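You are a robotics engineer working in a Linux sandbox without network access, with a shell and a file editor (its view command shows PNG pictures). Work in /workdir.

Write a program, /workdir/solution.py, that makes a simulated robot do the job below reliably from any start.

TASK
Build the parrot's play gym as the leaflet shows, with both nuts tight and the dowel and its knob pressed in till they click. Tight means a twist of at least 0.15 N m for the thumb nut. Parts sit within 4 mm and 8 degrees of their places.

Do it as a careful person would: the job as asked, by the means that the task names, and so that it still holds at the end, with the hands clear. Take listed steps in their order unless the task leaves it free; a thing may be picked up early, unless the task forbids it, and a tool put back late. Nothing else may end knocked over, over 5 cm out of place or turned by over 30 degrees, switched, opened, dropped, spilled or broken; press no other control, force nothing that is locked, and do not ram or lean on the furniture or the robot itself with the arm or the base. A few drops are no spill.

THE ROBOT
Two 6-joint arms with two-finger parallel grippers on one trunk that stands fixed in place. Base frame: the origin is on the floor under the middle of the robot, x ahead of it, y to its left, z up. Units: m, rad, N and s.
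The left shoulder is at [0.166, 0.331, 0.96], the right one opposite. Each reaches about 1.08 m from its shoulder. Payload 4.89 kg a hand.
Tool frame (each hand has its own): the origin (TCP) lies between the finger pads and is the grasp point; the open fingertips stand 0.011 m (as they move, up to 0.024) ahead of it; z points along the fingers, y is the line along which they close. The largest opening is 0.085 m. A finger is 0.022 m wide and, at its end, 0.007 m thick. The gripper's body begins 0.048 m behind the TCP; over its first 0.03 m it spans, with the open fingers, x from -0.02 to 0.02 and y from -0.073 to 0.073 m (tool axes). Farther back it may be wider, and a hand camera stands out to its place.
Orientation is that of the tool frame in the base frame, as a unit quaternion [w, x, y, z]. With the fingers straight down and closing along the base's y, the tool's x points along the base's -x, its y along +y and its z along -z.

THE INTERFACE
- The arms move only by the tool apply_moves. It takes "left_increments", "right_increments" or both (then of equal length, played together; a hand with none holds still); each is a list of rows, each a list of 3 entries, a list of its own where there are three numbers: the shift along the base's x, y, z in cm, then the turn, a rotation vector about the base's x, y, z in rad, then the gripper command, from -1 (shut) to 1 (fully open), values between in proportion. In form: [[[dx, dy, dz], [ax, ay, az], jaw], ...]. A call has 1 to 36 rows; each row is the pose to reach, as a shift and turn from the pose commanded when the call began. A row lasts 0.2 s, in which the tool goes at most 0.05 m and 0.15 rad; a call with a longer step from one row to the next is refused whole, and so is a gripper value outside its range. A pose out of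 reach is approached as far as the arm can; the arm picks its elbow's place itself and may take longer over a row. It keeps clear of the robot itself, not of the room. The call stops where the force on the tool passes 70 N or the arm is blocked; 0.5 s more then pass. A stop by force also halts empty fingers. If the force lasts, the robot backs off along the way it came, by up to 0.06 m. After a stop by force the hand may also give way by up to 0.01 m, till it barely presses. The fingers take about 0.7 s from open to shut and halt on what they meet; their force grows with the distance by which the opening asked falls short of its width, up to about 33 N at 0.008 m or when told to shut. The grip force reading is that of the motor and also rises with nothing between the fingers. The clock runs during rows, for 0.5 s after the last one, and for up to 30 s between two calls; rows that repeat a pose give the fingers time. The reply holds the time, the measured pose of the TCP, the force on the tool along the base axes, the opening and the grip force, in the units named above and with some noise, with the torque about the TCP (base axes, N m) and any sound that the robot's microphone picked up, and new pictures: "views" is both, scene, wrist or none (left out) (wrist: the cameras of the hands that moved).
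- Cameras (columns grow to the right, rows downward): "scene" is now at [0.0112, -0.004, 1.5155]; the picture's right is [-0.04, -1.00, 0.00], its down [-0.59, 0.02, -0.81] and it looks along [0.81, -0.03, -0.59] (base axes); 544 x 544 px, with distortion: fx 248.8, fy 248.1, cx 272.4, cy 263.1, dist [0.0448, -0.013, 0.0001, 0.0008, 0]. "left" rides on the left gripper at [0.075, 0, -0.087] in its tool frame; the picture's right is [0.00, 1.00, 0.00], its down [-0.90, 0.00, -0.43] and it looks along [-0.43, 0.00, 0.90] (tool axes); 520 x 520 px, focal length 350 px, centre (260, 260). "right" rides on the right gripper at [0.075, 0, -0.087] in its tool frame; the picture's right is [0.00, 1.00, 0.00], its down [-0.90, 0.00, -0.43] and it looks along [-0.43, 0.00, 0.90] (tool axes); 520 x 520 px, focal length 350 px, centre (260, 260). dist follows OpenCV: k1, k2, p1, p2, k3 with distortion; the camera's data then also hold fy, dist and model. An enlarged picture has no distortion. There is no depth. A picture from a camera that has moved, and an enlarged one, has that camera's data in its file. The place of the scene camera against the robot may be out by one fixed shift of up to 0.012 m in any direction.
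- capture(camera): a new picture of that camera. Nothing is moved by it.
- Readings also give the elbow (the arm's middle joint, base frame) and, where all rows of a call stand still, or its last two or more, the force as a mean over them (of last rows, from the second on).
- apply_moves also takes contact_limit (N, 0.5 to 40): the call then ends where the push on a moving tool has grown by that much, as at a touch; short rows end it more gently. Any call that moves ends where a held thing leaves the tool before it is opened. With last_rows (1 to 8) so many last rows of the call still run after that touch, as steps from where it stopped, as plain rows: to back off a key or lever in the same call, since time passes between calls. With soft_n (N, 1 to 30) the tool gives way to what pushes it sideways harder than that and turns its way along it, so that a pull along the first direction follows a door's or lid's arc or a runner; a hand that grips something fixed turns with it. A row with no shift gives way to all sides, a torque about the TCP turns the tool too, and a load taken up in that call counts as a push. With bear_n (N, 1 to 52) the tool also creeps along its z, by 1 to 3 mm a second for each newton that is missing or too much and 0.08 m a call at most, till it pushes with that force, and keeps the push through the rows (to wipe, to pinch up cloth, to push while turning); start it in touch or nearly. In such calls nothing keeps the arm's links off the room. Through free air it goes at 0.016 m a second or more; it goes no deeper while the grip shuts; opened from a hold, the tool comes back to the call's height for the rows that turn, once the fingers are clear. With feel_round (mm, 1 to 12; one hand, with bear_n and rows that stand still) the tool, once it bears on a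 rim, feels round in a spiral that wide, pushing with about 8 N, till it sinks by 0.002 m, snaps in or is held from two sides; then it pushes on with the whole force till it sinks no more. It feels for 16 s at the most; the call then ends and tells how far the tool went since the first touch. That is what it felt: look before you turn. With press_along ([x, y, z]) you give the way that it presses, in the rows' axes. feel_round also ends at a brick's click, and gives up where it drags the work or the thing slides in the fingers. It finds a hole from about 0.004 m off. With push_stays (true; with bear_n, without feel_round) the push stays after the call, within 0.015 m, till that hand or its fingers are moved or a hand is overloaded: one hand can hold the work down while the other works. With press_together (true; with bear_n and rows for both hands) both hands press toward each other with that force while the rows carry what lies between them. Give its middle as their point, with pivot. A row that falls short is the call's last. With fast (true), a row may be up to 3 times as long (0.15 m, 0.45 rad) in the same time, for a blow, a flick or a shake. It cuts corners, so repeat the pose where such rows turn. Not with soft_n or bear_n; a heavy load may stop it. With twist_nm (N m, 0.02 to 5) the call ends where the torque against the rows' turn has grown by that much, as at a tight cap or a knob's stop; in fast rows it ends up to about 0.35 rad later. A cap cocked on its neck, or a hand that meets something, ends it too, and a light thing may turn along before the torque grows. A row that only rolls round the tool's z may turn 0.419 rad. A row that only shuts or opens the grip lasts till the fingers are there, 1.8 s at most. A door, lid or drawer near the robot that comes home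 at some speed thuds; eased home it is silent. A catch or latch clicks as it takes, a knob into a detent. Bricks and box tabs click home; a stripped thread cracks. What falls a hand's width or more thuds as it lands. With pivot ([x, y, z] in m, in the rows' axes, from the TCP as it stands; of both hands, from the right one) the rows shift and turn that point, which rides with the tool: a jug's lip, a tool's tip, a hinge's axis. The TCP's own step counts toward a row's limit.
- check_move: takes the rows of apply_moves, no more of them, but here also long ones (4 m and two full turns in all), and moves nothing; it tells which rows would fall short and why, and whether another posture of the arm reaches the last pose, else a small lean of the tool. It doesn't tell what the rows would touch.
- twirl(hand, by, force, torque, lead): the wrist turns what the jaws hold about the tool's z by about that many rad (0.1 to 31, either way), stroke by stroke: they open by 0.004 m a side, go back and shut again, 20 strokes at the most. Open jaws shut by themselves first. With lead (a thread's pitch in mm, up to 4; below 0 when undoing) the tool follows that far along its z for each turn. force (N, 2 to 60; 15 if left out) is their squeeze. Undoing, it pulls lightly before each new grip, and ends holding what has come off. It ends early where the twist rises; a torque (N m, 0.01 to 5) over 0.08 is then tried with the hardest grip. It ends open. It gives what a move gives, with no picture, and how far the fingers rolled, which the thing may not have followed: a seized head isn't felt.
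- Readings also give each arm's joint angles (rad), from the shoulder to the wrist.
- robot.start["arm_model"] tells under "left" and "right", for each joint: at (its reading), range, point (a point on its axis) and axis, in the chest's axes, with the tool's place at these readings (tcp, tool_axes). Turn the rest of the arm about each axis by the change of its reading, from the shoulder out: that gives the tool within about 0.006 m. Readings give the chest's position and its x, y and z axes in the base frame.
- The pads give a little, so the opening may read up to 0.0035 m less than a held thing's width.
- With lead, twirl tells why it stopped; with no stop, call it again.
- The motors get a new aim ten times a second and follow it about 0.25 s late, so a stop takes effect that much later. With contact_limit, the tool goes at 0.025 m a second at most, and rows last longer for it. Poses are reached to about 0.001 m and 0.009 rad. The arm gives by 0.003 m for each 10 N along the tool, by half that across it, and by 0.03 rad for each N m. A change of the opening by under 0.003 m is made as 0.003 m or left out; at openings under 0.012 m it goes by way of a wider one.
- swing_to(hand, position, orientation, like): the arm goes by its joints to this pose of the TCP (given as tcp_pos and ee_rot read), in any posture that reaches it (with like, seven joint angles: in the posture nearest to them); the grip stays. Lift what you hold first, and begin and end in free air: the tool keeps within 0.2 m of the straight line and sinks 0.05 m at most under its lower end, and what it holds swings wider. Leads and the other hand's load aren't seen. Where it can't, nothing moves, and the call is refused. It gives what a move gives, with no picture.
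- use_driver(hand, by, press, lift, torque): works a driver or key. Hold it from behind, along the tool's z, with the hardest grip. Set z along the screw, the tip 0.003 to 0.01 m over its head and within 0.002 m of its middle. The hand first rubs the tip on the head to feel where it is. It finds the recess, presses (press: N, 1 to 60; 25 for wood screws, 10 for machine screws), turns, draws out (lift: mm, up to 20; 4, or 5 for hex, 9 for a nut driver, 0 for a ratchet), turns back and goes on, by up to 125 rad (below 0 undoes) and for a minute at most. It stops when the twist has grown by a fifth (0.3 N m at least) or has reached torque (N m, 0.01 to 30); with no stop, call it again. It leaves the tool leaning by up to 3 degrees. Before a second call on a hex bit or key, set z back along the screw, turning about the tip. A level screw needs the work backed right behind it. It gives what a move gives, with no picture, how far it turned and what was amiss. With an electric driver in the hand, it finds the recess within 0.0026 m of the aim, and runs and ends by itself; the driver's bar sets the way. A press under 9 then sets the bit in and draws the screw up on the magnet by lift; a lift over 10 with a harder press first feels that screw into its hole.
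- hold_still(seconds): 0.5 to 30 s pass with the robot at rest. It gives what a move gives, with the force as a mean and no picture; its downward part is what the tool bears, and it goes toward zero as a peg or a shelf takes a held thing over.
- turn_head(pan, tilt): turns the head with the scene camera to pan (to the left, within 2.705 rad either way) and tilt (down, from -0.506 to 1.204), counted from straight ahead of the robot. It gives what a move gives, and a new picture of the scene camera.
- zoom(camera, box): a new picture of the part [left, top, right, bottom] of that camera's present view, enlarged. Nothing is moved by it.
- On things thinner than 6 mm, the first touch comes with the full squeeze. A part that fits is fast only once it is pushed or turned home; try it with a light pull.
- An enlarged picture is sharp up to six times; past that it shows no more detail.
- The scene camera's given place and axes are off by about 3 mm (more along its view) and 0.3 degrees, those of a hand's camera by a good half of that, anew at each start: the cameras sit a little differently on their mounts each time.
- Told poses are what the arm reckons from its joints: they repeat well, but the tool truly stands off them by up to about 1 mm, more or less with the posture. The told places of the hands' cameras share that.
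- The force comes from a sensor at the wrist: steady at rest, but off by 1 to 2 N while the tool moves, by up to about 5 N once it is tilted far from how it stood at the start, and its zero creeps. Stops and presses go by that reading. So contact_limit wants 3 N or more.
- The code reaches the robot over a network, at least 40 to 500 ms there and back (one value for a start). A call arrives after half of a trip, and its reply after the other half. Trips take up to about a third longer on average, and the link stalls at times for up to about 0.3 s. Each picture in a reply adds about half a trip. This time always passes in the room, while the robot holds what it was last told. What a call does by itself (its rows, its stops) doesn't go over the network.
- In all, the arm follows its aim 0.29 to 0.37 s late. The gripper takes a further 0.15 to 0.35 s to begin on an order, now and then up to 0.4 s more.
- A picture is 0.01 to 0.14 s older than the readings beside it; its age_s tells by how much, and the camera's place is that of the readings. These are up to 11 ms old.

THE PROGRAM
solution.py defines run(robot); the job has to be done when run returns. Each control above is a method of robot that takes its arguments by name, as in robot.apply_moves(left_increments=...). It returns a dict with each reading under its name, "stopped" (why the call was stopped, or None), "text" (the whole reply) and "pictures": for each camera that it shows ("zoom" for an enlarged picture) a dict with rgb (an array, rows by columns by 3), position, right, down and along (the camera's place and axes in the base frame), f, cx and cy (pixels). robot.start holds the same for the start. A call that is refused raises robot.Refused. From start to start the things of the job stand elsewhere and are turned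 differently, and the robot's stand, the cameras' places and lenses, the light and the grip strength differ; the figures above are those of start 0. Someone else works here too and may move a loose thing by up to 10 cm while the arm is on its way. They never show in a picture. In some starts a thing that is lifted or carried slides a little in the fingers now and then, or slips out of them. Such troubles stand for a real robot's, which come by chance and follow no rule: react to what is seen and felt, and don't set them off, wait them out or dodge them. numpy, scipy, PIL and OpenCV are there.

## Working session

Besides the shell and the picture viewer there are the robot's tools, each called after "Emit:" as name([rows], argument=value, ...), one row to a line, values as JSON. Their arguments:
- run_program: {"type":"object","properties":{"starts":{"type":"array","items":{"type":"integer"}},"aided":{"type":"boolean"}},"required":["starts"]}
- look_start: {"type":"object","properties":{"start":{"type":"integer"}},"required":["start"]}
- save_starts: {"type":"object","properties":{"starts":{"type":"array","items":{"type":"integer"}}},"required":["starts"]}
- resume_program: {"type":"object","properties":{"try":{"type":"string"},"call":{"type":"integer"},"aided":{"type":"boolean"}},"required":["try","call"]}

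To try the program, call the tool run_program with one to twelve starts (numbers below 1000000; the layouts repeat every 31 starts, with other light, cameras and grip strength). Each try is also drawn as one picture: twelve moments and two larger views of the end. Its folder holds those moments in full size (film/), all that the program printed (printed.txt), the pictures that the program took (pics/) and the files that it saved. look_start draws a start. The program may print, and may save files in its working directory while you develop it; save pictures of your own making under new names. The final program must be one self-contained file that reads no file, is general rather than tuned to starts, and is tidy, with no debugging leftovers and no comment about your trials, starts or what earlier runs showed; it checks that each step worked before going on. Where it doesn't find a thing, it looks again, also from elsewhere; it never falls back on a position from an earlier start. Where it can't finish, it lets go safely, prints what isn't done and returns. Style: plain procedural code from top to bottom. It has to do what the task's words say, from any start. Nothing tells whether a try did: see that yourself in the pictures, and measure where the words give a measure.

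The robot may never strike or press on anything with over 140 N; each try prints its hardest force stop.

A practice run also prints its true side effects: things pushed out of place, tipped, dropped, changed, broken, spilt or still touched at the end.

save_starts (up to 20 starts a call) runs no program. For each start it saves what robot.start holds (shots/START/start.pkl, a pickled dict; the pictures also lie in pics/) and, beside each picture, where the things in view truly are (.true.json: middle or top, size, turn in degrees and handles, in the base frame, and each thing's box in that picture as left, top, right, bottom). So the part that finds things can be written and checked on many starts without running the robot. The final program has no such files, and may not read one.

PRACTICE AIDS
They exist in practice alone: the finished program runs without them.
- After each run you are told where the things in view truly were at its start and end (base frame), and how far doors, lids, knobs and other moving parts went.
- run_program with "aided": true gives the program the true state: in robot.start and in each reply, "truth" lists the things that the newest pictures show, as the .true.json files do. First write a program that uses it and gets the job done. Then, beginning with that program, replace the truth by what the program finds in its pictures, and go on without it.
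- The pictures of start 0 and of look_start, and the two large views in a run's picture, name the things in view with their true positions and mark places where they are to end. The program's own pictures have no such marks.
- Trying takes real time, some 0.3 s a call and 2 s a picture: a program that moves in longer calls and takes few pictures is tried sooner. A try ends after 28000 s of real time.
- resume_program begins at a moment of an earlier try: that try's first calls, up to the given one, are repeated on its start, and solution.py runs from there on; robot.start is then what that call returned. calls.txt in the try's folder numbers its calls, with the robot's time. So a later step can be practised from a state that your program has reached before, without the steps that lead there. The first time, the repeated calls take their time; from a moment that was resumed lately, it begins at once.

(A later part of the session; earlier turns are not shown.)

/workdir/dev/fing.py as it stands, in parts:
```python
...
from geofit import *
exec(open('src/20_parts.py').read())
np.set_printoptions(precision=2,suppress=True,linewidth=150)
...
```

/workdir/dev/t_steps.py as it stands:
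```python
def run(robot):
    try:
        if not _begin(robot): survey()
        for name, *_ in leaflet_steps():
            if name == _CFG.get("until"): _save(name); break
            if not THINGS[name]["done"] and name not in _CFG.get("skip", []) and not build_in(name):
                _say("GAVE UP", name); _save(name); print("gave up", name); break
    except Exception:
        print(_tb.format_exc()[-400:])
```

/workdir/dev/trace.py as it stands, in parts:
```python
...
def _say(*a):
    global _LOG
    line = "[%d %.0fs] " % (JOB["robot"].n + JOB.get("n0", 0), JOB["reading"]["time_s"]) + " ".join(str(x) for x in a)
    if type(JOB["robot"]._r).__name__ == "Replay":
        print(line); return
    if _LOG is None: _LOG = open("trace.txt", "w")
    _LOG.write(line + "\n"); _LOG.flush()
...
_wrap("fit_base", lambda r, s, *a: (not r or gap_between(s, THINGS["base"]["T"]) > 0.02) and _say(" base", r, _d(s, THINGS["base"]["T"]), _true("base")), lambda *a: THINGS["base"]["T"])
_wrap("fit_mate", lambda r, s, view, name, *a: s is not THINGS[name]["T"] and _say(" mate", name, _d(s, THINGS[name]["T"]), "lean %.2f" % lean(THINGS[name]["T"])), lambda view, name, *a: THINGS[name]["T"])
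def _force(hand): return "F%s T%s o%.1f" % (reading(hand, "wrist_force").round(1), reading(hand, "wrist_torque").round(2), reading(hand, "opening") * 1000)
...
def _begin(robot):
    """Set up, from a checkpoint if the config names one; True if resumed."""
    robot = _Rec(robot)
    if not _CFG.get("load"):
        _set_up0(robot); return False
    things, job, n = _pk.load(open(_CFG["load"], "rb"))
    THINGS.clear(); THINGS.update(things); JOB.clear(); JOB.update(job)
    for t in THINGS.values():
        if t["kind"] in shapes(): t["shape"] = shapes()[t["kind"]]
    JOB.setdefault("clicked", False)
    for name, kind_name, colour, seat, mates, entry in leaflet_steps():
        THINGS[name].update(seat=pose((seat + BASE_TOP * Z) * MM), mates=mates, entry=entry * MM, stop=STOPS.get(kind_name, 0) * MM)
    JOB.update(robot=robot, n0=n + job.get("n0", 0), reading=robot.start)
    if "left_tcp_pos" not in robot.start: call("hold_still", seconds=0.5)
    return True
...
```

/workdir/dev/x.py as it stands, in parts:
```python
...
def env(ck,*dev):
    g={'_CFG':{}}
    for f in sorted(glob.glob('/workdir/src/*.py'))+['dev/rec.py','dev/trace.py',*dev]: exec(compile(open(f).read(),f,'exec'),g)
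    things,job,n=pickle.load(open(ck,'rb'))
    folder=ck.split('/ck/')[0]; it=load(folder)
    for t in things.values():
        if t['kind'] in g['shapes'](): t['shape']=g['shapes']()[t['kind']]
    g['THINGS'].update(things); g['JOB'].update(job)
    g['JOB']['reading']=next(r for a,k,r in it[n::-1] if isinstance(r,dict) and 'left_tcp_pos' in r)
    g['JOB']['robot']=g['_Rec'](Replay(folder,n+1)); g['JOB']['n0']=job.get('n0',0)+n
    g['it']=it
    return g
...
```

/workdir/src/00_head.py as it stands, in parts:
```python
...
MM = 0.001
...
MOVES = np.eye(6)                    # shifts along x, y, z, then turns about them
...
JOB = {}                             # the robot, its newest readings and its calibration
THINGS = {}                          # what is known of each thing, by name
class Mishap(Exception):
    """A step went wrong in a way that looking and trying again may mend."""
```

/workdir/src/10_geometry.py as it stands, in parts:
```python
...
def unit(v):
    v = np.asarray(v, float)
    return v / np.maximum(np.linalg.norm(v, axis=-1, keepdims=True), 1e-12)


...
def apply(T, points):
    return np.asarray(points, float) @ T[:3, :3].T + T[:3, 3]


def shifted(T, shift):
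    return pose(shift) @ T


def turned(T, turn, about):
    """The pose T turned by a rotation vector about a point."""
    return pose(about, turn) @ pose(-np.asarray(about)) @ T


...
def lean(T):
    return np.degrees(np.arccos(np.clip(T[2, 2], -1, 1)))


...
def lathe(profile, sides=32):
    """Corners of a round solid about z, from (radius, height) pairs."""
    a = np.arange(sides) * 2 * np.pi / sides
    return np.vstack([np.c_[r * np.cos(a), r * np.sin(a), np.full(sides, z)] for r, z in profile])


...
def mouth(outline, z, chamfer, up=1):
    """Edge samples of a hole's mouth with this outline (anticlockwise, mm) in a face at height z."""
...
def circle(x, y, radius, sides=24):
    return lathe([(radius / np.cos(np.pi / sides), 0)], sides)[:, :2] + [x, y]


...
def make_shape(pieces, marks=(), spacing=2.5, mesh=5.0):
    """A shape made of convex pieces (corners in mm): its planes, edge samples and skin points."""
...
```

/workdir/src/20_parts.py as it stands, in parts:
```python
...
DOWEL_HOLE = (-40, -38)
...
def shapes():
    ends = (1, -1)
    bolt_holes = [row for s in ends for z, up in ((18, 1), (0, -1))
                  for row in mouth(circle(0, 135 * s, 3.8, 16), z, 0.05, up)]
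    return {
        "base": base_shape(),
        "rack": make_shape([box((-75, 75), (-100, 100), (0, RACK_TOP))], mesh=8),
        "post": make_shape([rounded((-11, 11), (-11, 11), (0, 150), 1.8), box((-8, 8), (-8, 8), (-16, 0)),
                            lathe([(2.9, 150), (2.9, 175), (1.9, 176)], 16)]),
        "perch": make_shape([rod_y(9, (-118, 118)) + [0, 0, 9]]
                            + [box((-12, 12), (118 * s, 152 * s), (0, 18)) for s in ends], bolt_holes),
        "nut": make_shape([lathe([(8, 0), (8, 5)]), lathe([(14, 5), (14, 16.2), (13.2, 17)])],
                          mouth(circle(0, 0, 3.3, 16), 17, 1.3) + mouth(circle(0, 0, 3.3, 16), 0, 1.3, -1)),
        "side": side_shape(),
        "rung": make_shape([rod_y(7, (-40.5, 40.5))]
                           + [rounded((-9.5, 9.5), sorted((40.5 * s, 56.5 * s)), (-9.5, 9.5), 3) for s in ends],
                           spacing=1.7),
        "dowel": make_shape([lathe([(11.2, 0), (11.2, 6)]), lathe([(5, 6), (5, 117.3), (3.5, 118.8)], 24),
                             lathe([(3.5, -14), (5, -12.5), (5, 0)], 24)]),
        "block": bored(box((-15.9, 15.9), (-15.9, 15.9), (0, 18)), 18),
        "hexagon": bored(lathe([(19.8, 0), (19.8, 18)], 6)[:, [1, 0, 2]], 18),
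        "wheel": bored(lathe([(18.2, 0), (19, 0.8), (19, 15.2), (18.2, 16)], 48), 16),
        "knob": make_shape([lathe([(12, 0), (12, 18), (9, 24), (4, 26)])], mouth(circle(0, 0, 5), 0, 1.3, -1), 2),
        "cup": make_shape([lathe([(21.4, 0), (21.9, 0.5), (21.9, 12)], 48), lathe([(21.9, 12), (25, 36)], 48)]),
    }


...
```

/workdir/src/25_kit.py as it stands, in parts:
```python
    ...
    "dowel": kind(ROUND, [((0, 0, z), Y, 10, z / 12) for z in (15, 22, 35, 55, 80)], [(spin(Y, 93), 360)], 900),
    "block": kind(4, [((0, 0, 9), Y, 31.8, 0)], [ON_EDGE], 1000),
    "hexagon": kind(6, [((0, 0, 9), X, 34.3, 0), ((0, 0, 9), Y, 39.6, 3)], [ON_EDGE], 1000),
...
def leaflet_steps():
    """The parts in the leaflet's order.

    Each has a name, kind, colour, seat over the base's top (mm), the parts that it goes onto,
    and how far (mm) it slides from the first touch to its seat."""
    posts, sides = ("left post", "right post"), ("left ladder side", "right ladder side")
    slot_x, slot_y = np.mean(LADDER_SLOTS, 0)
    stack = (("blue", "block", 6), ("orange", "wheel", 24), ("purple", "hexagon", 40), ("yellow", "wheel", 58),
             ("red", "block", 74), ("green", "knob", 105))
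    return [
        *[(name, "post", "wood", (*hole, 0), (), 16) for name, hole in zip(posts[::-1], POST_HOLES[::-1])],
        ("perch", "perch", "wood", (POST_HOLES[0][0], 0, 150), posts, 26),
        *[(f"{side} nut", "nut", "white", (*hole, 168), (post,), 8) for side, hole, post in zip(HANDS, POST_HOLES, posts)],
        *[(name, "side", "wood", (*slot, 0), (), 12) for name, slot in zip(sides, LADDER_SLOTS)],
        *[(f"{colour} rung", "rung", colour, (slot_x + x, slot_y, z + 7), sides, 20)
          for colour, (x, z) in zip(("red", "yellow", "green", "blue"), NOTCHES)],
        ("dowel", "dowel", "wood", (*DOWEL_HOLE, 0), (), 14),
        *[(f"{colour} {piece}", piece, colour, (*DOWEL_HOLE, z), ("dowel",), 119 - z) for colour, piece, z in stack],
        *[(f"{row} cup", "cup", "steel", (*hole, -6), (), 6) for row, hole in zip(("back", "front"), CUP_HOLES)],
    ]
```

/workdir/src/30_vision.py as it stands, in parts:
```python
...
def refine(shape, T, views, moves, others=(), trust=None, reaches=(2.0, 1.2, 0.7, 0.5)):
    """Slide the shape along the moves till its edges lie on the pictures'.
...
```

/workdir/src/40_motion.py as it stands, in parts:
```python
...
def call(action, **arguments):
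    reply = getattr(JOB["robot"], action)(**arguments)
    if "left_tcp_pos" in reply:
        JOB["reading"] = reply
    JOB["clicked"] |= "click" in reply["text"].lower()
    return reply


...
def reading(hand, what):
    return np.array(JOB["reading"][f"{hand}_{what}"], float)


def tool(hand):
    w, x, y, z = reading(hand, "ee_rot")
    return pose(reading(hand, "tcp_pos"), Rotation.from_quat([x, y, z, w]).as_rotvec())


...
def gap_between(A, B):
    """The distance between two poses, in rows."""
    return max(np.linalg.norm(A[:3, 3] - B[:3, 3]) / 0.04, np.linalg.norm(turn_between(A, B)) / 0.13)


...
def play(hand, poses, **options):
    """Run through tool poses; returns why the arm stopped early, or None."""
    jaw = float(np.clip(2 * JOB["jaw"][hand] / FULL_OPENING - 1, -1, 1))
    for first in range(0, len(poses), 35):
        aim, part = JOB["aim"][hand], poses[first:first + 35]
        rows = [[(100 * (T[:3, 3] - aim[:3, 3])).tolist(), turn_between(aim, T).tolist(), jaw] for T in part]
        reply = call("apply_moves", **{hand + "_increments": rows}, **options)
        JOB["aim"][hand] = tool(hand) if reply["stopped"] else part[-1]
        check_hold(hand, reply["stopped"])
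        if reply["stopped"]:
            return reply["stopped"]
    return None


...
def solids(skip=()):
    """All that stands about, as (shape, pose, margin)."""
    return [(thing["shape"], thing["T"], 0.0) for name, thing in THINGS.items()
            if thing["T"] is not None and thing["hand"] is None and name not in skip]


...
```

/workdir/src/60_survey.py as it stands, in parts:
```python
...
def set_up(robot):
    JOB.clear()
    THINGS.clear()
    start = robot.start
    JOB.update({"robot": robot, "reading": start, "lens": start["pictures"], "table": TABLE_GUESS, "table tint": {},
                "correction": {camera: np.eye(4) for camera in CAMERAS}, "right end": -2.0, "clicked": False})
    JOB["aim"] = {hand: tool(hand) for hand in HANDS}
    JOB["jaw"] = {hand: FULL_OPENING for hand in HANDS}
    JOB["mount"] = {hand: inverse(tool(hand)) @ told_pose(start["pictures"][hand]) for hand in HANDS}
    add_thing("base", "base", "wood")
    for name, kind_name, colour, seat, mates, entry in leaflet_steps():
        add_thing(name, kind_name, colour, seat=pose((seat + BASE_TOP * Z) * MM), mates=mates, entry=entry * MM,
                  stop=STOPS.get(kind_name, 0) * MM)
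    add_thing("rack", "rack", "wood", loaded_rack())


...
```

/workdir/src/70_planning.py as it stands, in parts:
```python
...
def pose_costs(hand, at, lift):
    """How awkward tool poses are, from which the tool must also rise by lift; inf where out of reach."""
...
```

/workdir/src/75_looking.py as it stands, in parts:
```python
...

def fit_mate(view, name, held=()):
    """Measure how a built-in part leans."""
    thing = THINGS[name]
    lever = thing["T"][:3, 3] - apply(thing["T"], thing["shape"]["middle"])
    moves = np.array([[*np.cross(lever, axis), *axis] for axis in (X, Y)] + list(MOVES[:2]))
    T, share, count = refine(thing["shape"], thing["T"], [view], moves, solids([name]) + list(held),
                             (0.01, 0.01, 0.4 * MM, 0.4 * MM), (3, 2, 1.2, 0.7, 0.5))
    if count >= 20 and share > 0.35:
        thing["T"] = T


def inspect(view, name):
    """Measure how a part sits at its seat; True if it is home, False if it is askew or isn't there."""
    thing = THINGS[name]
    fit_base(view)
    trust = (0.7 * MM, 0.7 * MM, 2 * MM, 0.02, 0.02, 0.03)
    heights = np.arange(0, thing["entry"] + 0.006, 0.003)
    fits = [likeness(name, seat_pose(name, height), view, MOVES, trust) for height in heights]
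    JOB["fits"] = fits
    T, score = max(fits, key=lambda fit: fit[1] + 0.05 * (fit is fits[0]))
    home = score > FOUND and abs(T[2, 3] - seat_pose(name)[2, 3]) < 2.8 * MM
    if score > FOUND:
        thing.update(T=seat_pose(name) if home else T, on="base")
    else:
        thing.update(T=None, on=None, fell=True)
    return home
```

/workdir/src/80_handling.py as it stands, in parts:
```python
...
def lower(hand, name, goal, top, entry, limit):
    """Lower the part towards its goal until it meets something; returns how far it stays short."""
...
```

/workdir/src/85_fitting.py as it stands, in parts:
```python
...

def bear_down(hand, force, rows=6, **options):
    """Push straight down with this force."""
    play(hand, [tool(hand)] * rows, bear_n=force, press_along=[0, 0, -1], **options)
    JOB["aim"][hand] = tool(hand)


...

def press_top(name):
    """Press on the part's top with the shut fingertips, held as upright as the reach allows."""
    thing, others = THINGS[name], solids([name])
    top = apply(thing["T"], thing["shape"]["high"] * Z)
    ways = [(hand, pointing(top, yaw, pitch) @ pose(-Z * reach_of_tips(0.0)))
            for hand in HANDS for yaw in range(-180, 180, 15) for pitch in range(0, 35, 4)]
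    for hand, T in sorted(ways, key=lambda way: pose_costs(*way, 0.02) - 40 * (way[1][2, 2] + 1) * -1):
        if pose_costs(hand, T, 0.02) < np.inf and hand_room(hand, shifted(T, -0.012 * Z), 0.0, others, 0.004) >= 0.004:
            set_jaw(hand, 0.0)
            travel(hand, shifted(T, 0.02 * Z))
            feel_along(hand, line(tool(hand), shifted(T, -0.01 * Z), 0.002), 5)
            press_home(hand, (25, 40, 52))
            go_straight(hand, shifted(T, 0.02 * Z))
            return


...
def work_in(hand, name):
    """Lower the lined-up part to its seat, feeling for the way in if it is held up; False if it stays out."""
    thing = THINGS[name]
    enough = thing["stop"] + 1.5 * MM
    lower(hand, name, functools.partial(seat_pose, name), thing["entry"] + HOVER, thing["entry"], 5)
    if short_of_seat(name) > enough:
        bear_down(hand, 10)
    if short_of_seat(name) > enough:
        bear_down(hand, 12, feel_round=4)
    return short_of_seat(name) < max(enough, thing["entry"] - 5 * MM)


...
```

```bash
cd /workdir && python - <<'E'
p='src/20_parts.py'; s=open(p).read()
a=s.index('        "dowel": make_shape'); b=s.index('        "block":')
s=s[:a]+'''        "dowel": make_shape([lathe([(11, 1), (11, 6.5)]), lathe([(5, 6.5), (5, 117), (3, 119)], 24),
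                             lathe([(3.5, -15), (5, -13.5), (5, 1)], 24)],
                            mouth(circle(0, 0, 3)[::-1], 119, 0) + mouth(circle(0, 0, 5)[::-1], 117, 0)),
'''+s[b:]
open(p,'w').write(s)
p='src/25_kit.py'; s=open(p).read()
s=s.replace('''(("blue", "block", 6), ("orange", "wheel", 24), ("purple", "hexagon", 40), ("yellow", "wheel", 58),
             ("red", "block", 74), ("green", "knob", 105))''','''(("blue", "block", 6.5), ("orange", "wheel", 24.5), ("purple", "hexagon", 40.5), ("yellow", "wheel", 58.5),
             ("red", "block", 74.5), ("green", "knob", 105))''').replace('''(*DOWEL_HOLE, 0), (), 14)''','''(*DOWEL_HOLE, 0), (), 15)''')
open(p,'w').write(s)

p='src/40_motion.py'; s=open(p).read()
s=s.replace('''    JOB["clicked"] |= "click" in reply["text"].lower()''','''    JOB["clicked"] |= any(sound in str(reply.get("heard")) for sound in ("click", "snap"))''')
s=s.replace('''    JOB["aim"][hand] = tool(hand)
    stopped = play(hand, poses + poses[-1:])
    if stopped:
        raise Mishap(f"the {hand} arm was stopped: {stopped}")
''','''    JOB["aim"][hand] = tool(hand)
    stopped = play(hand, poses + poses[-1:])
    if stopped:
        raise Mishap(f"the {hand} arm was stopped: {stopped}")
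    JOB["free force"][hand] = reading(hand, "wrist_force")[2]
''')
open(p,'w').write(s)
p='src/60_survey.py'; s=open(p).read()
s=s.replace('"clicked": False','"clicked": False,\n                "free force": {}')
open(p,'w').write(s)

p='src/75_looking.py'; s=open(p).read()
a=s.index('def fit_mate'); b=s.index('def inspect')
s=s[:a]+'''def fit_mate(view, name, held=()):
    """Measure how a built-in part leans; only the dowel can do so by much."""
    thing, others = THINGS[name], solids([name]) + list(held)
    foot = thing["T"][:3, 3]
    moves = np.array([[*np.cross(foot - apply(thing["T"], thing["shape"]["middle"]), axis), *axis] for axis in (X, Y)]
                     + list(MOVES[:2]))
    away = unit(np.cross(Z, foot - view["T"][:3, 3]))
    leans, give = ((0, -1, 1, -2, 2, -3, 3, -4, 4), 0.03) if name == "dowel" else ((0,), 0.008)
    fits = [refine(thing["shape"], turned(thing["T"], away * np.radians(angle), foot), [view], moves, others,
                   (give, give, 0.4 * MM, 0.4 * MM), (3, 1.5, 1, 0.7, 0.5)) for angle in leans]
    T, share, count = max(fits, key=lambda fit: fit[1] - 0.015 * lean(fit[0]))
    if count >= 20 and share > 0.35:
        thing["T"] = T


'''+s[b:]
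open(p,'w').write(s)

p='src/85_fitting.py'; s=open(p).read()
a=s.index('def bear_down'); b=s.index('def press_top')
s=s[:a]+'''def bear_down(hand, force, **options):
    """Push straight down with this force."""
    play(hand, [JOB["aim"][hand]] * 7, bear_n=force, press_along=[0, 0, -1], **options)


def ease_off(hand):
    """Take the push off again: the arm's aim has crept on beyond the tool while it pushed."""
    for _ in range(5):
        push = reading(hand, "wrist_force")[2] - JOB["free force"][hand]
        if push > 14:
            bear_down(hand, 6)
        elif push > 2:
            play(hand, [shifted(JOB["aim"][hand], Z * push * 0.5 * MM)] * 2)
    JOB["aim"][hand] = tool(hand)


def press_home(hand, forces):
    """Push down ever harder until a click is heard."""
    for force in forces:
        if not JOB["clicked"]:
            bear_down(hand, force)
    ease_off(hand)


'''+s[b:]
s=s.replace('''        bear_down(hand, 12, feel_round=4)
''','''        bear_down(hand, 12, feel_round=4)
    ease_off(hand)
''')
s=s.replace("pose_costs(*way, 0.02) - 40 * (way[1][2, 2] + 1) * -1","pose_costs(*way, 0.02) + 40 * way[1][2, 2]")
open(p,'w').write(s)
p='dev/trace.py'; s=open(p).read()
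s=s.replace('''    JOB.setdefault("clicked", False)''','''    JOB.setdefault("clicked", False); JOB.setdefault("free force", {})''')
s=s.replace('''s is not THINGS[name]["T"] and _say(" mate"''','''gap_between(s, THINGS[name]["T"]) > 0.07 and _say(" mate"''')
open(p,'w').write(s)
E
grep -n "def ease_off" -A12 src/85_fitting.py | head -3
echo '{"skip":["left nut","right nut"]}' > dev/cfg.json
python dev/build.py dev/rec.py dev/trace.py dev/t_steps.py
```

```text
12:def ease_off(hand):
13-    """Take the push off again: the arm's aim has crept on beyond the tool while it pushed."""
14-    for _ in range(5):
1948 lines
```

Emit:
run_program(starts=[0,1,2], aided=true)

```text
start 0: the program ran to its end; ended at 610 s after 239 calls; force stops 0; side effects: none; picture: runs/016_start0/film.png
truly, at the start (base frame, m): play gym base middle [0.889, 0.073, 0.752], turned -90.0 degrees; perch post middle [0.86, 0.479, 0.841], turned -94.0 degrees; perch post middle [0.934, 0.474, 0.841], turned -94.0 degrees; long perch middle [0.67, 0.01, 0.749], turned -84.0 degrees; ladder side middle [0.891, 0.421, 0.814], turned -94.0 degrees; ladder side middle [0.887, 0.367, 0.814], turned -94.0 degrees; red rung middle [0.671, 0.272, 0.749], turned -95.0 degrees; yellow rung middle [0.738, 0.44, 0.749], turned -31.0 degrees; green rung middle [0.765, 0.314, 0.749], turned -103.0 degrees; blue rung middle [1.026, 0.389, 0.749], turned -122.0 degrees; blue chew block middle [0.764, -0.171, 0.749], turned 35.0 degrees; orange chew wheel middle [0.96, -0.388, 0.748], turned -40.0 degrees; purple chew block middle [0.873, -0.13, 0.749], turned -68.0 degrees; yellow chew wheel middle [0.692, -0.246, 0.748], turned -127.0 degrees; red chew block middle [0.694,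 -0.418, 0.749], turned -127.0 degrees; feed cup middle [0.845, -0.255, 0.758], turned 152.0 degrees
truly, at the end (base frame, m): play gym base middle [0.889, 0.073, 0.752], turned -90.0 degrees; perch post middle [0.957, -0.062, 0.844], turned -90.0 degrees; perch post middle [0.957, 0.208, 0.844], turned -90.0 degrees; long perch middle [0.957, 0.074, 0.924], turned -90.0 degrees; ladder side middle [0.862, 0.181, 0.817], turned -90.0 degrees; ladder side middle [0.862, 0.115, 0.817], turned -90.0 degrees; red rung middle [0.814, 0.147, 0.798], turned 90.0 degrees; yellow rung middle [0.846, 0.147, 0.824], turned -90.0 degrees; green rung middle [0.877, 0.148, 0.85], turned 90.0 degrees; blue rung middle [0.91, 0.148, 0.876], turned 90.0 degrees; blue chew block middle [0.764, -0.171, 0.749], turned 35.0 degrees; orange chew wheel middle [0.96, -0.388, 0.748], turned -40.0 degrees; purple chew block middle [0.873, -0.13, 0.749], turned -68.0 degrees; yellow chew wheel middle [0.692, -0.246, 0.748], turned -127.0 degrees; red chew block middle [0.694, -0.418, 0.749], turned -127.0 degrees; feed cup middle [0.845, -0.255, 0.758], turned 152.0 degrees
the dowel has slipped out of the fingers
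gave up dowel

start 1: the program ran to its end; ended at 255 s after 117 calls; force stops 0; side effects: none; picture: runs/016_start1/film.png
truly, at the start (base frame, m): play gym base middle [0.847, 0.06, 0.752], turned -89.0 degrees; perch post middle [0.847, 0.433, 0.841], turned -89.0 degrees; perch post middle [0.922, 0.434, 0.841], turned -89.0 degrees; long perch middle [0.694, 0.045, 0.749], turned -84.0 degrees; ladder side middle [0.883, 0.378, 0.814], turned -89.0 degrees; ladder side middle [0.884, 0.324, 0.814], turned -89.0 degrees; red rung middle [0.717, 0.32, 0.749], turned 82.0 degrees; yellow rung middle [1.001, 0.221, 0.749], turned -78.0 degrees; green rung middle [0.855, 0.504, 0.749], turned 3.0 degrees; blue rung middle [0.677, 0.494, 0.749], turned 96.0 degrees; blue chew block middle [0.796, -0.262, 0.749], turned 8.0 degrees; orange chew wheel middle [0.647, -0.276, 0.748], turned 28.0 degrees; purple chew block middle [0.77, -0.358, 0.749], turned 63.0 degrees; yellow chew wheel middle [0.939, -0.337, 0.748], turned -140.0 degrees; red chew block middle [1.035, -0.285, 0.749], turned -12.0 degrees; feed cup middle [0.818, -0.195, 0.758], turned 157.0 degrees
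truly, at the end (base frame, m): play gym base middle [0.847, 0.06, 0.752], turned -89.0 degrees; perch post middle [0.916, -0.074, 0.844], turned -89.0 degrees; perch post middle [0.914, 0.196, 0.844], turned -89.0 degrees; long perch middle [0.914, 0.061, 0.924], turned -89.0 degrees; ladder side middle [0.819, 0.168, 0.817], turned -89.0 degrees; ladder side middle [0.819, 0.102, 0.817], turned -89.0 degrees; red rung middle [0.771, 0.135, 0.798], turned -89.0 degrees; yellow rung middle [1.001, 0.221, 0.749], turned -78.0 degrees; green rung middle [0.855, 0.504, 0.749], turned 3.0 degrees; blue rung middle [0.677, 0.494, 0.749], turned 96.0 degrees; blue chew block middle [0.796, -0.262, 0.749], turned 8.0 degrees; orange chew wheel middle [0.647, -0.276, 0.748], turned 28.0 degrees; purple chew block middle [0.77, -0.358, 0.749], turned 63.0 degrees; yellow chew wheel middle [0.939, -0.337, 0.748], turned -140.0 degrees; red chew block middle [1.035, -0.285, 0.749], turned -12.0 degrees; feed cup middle [0.818, -0.195, 0.758], turned 157.0 degrees
there is no grip that brings the yellow rung to its place
there is no grip that brings the yellow rung to its place
there is no grip that brings the yellow rung to its place
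there is no grip that brings the yellow rung to its place
gave up yellow rung

start 2: the program ran to its end; ended at 714 s after 264 calls; force stops 0; side effects: gym chew2 is still touched; picture: runs/016_start2/film.png
truly, at the start (base frame, m): play gym base middle [0.878, -0.036, 0.752], turned -97.0 degrees; perch post middle [0.911, 0.339, 0.841], turned -98.0 degrees; perch post middle [0.985, 0.328, 0.841], turned -98.0 degrees; long perch middle [0.658, -0.034, 0.749], turned -97.0 degrees; ladder side middle [0.938, 0.279, 0.814], turned -98.0 degrees; ladder side middle [0.93, 0.225, 0.814], turned -98.0 degrees; red rung middle [0.676, 0.149, 0.749], turned -6.0 degrees; yellow rung middle [0.771, 0.385, 0.749], turned -176.0 degrees; green rung middle [0.72, 0.211, 0.749], turned -19.0 degrees; blue rung middle [0.713, 0.267, 0.749], turned 179.0 degrees; blue chew block middle [0.836, -0.405, 0.749], turned -176.0 degrees; orange chew wheel middle [0.813, -0.306, 0.748], turned -88.0 degrees; purple chew block middle [0.662, -0.437, 0.749], turned 13.0 degrees; yellow chew wheel middle [0.701, -0.246, 0.748], turned 147.0 degrees; red chew block middle [0.652, -0.31, 0.749], turned -40.0 degrees; feed cup middle [0.952, -0.275, 0.758], turned 119.0 degrees
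truly, at the end (base frame, m): play gym base middle [0.879, -0.036, 0.752], turned -97.0 degrees; perch post middle [0.929, -0.179, 0.844], turned -97.0 degrees; perch post middle [0.963, 0.089, 0.844], turned -97.0 degrees; long perch middle [0.947, -0.045, 0.924], turned -97.0 degrees; ladder side middle [0.865, 0.075, 0.817], turned -97.0 degrees; ladder side middle [0.857, 0.009, 0.817], turned -97.0 degrees; red rung middle [0.814, 0.048, 0.798], turned -97.0 degrees; yellow rung middle [0.846, 0.044, 0.824], turned 83.0 degrees; green rung middle [0.877, 0.04, 0.85], turned -97.0 degrees; blue rung middle [0.908, 0.036, 0.876], turned 83.0 degrees; blue chew block middle [0.834, -0.069, 0.78], turned -69.0 degrees; orange chew wheel middle [0.834, -0.069, 0.797], turned -50.0 degrees; purple chew block middle [0.837, -0.072, 0.892], turned -37.0 degrees; yellow chew wheel middle [0.701, -0.246, 0.748], turned 147.0 degrees; feed cup middle [0.952, -0.275, 0.758], turned 119.0 degrees; thumb nut middle [0.942, -0.405, 0.748], turned -170.0 degrees
the purple hexagon does not go in
the purple hexagon does not go in
the purple hexagon does not go in
the purple hexagon does not go in
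gave up purple hexagon
```

```bash
cd /workdir; ls -la --time-style=full-iso runs/016*/{solution.py,log.pkl,film.png} | cut -c30-
```

```text
4721 1970-01-01 00:00:00.000000000 +0000 runs/016_start0/film.png
9265 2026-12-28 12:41:48.084940309 +0000 runs/016_start0/log.pkl
6109 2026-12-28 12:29:41.878886710 +0000 runs/016_start0/solution.py
0135 1970-01-01 00:00:00.000000000 +0000 runs/016_start1/film.png
9682 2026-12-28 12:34:40.420924678 +0000 runs/016_start1/log.pkl
6109 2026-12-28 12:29:41.713198830 +0000 runs/016_start1/solution.py
3512 1970-01-01 00:00:00.000000000 +0000 runs/016_start2/film.png
5204 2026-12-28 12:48:56.517551349 +0000 runs/016_start2/log.pkl
6109 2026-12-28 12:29:40.640913721 +0000 runs/016_start2/solution.py
```

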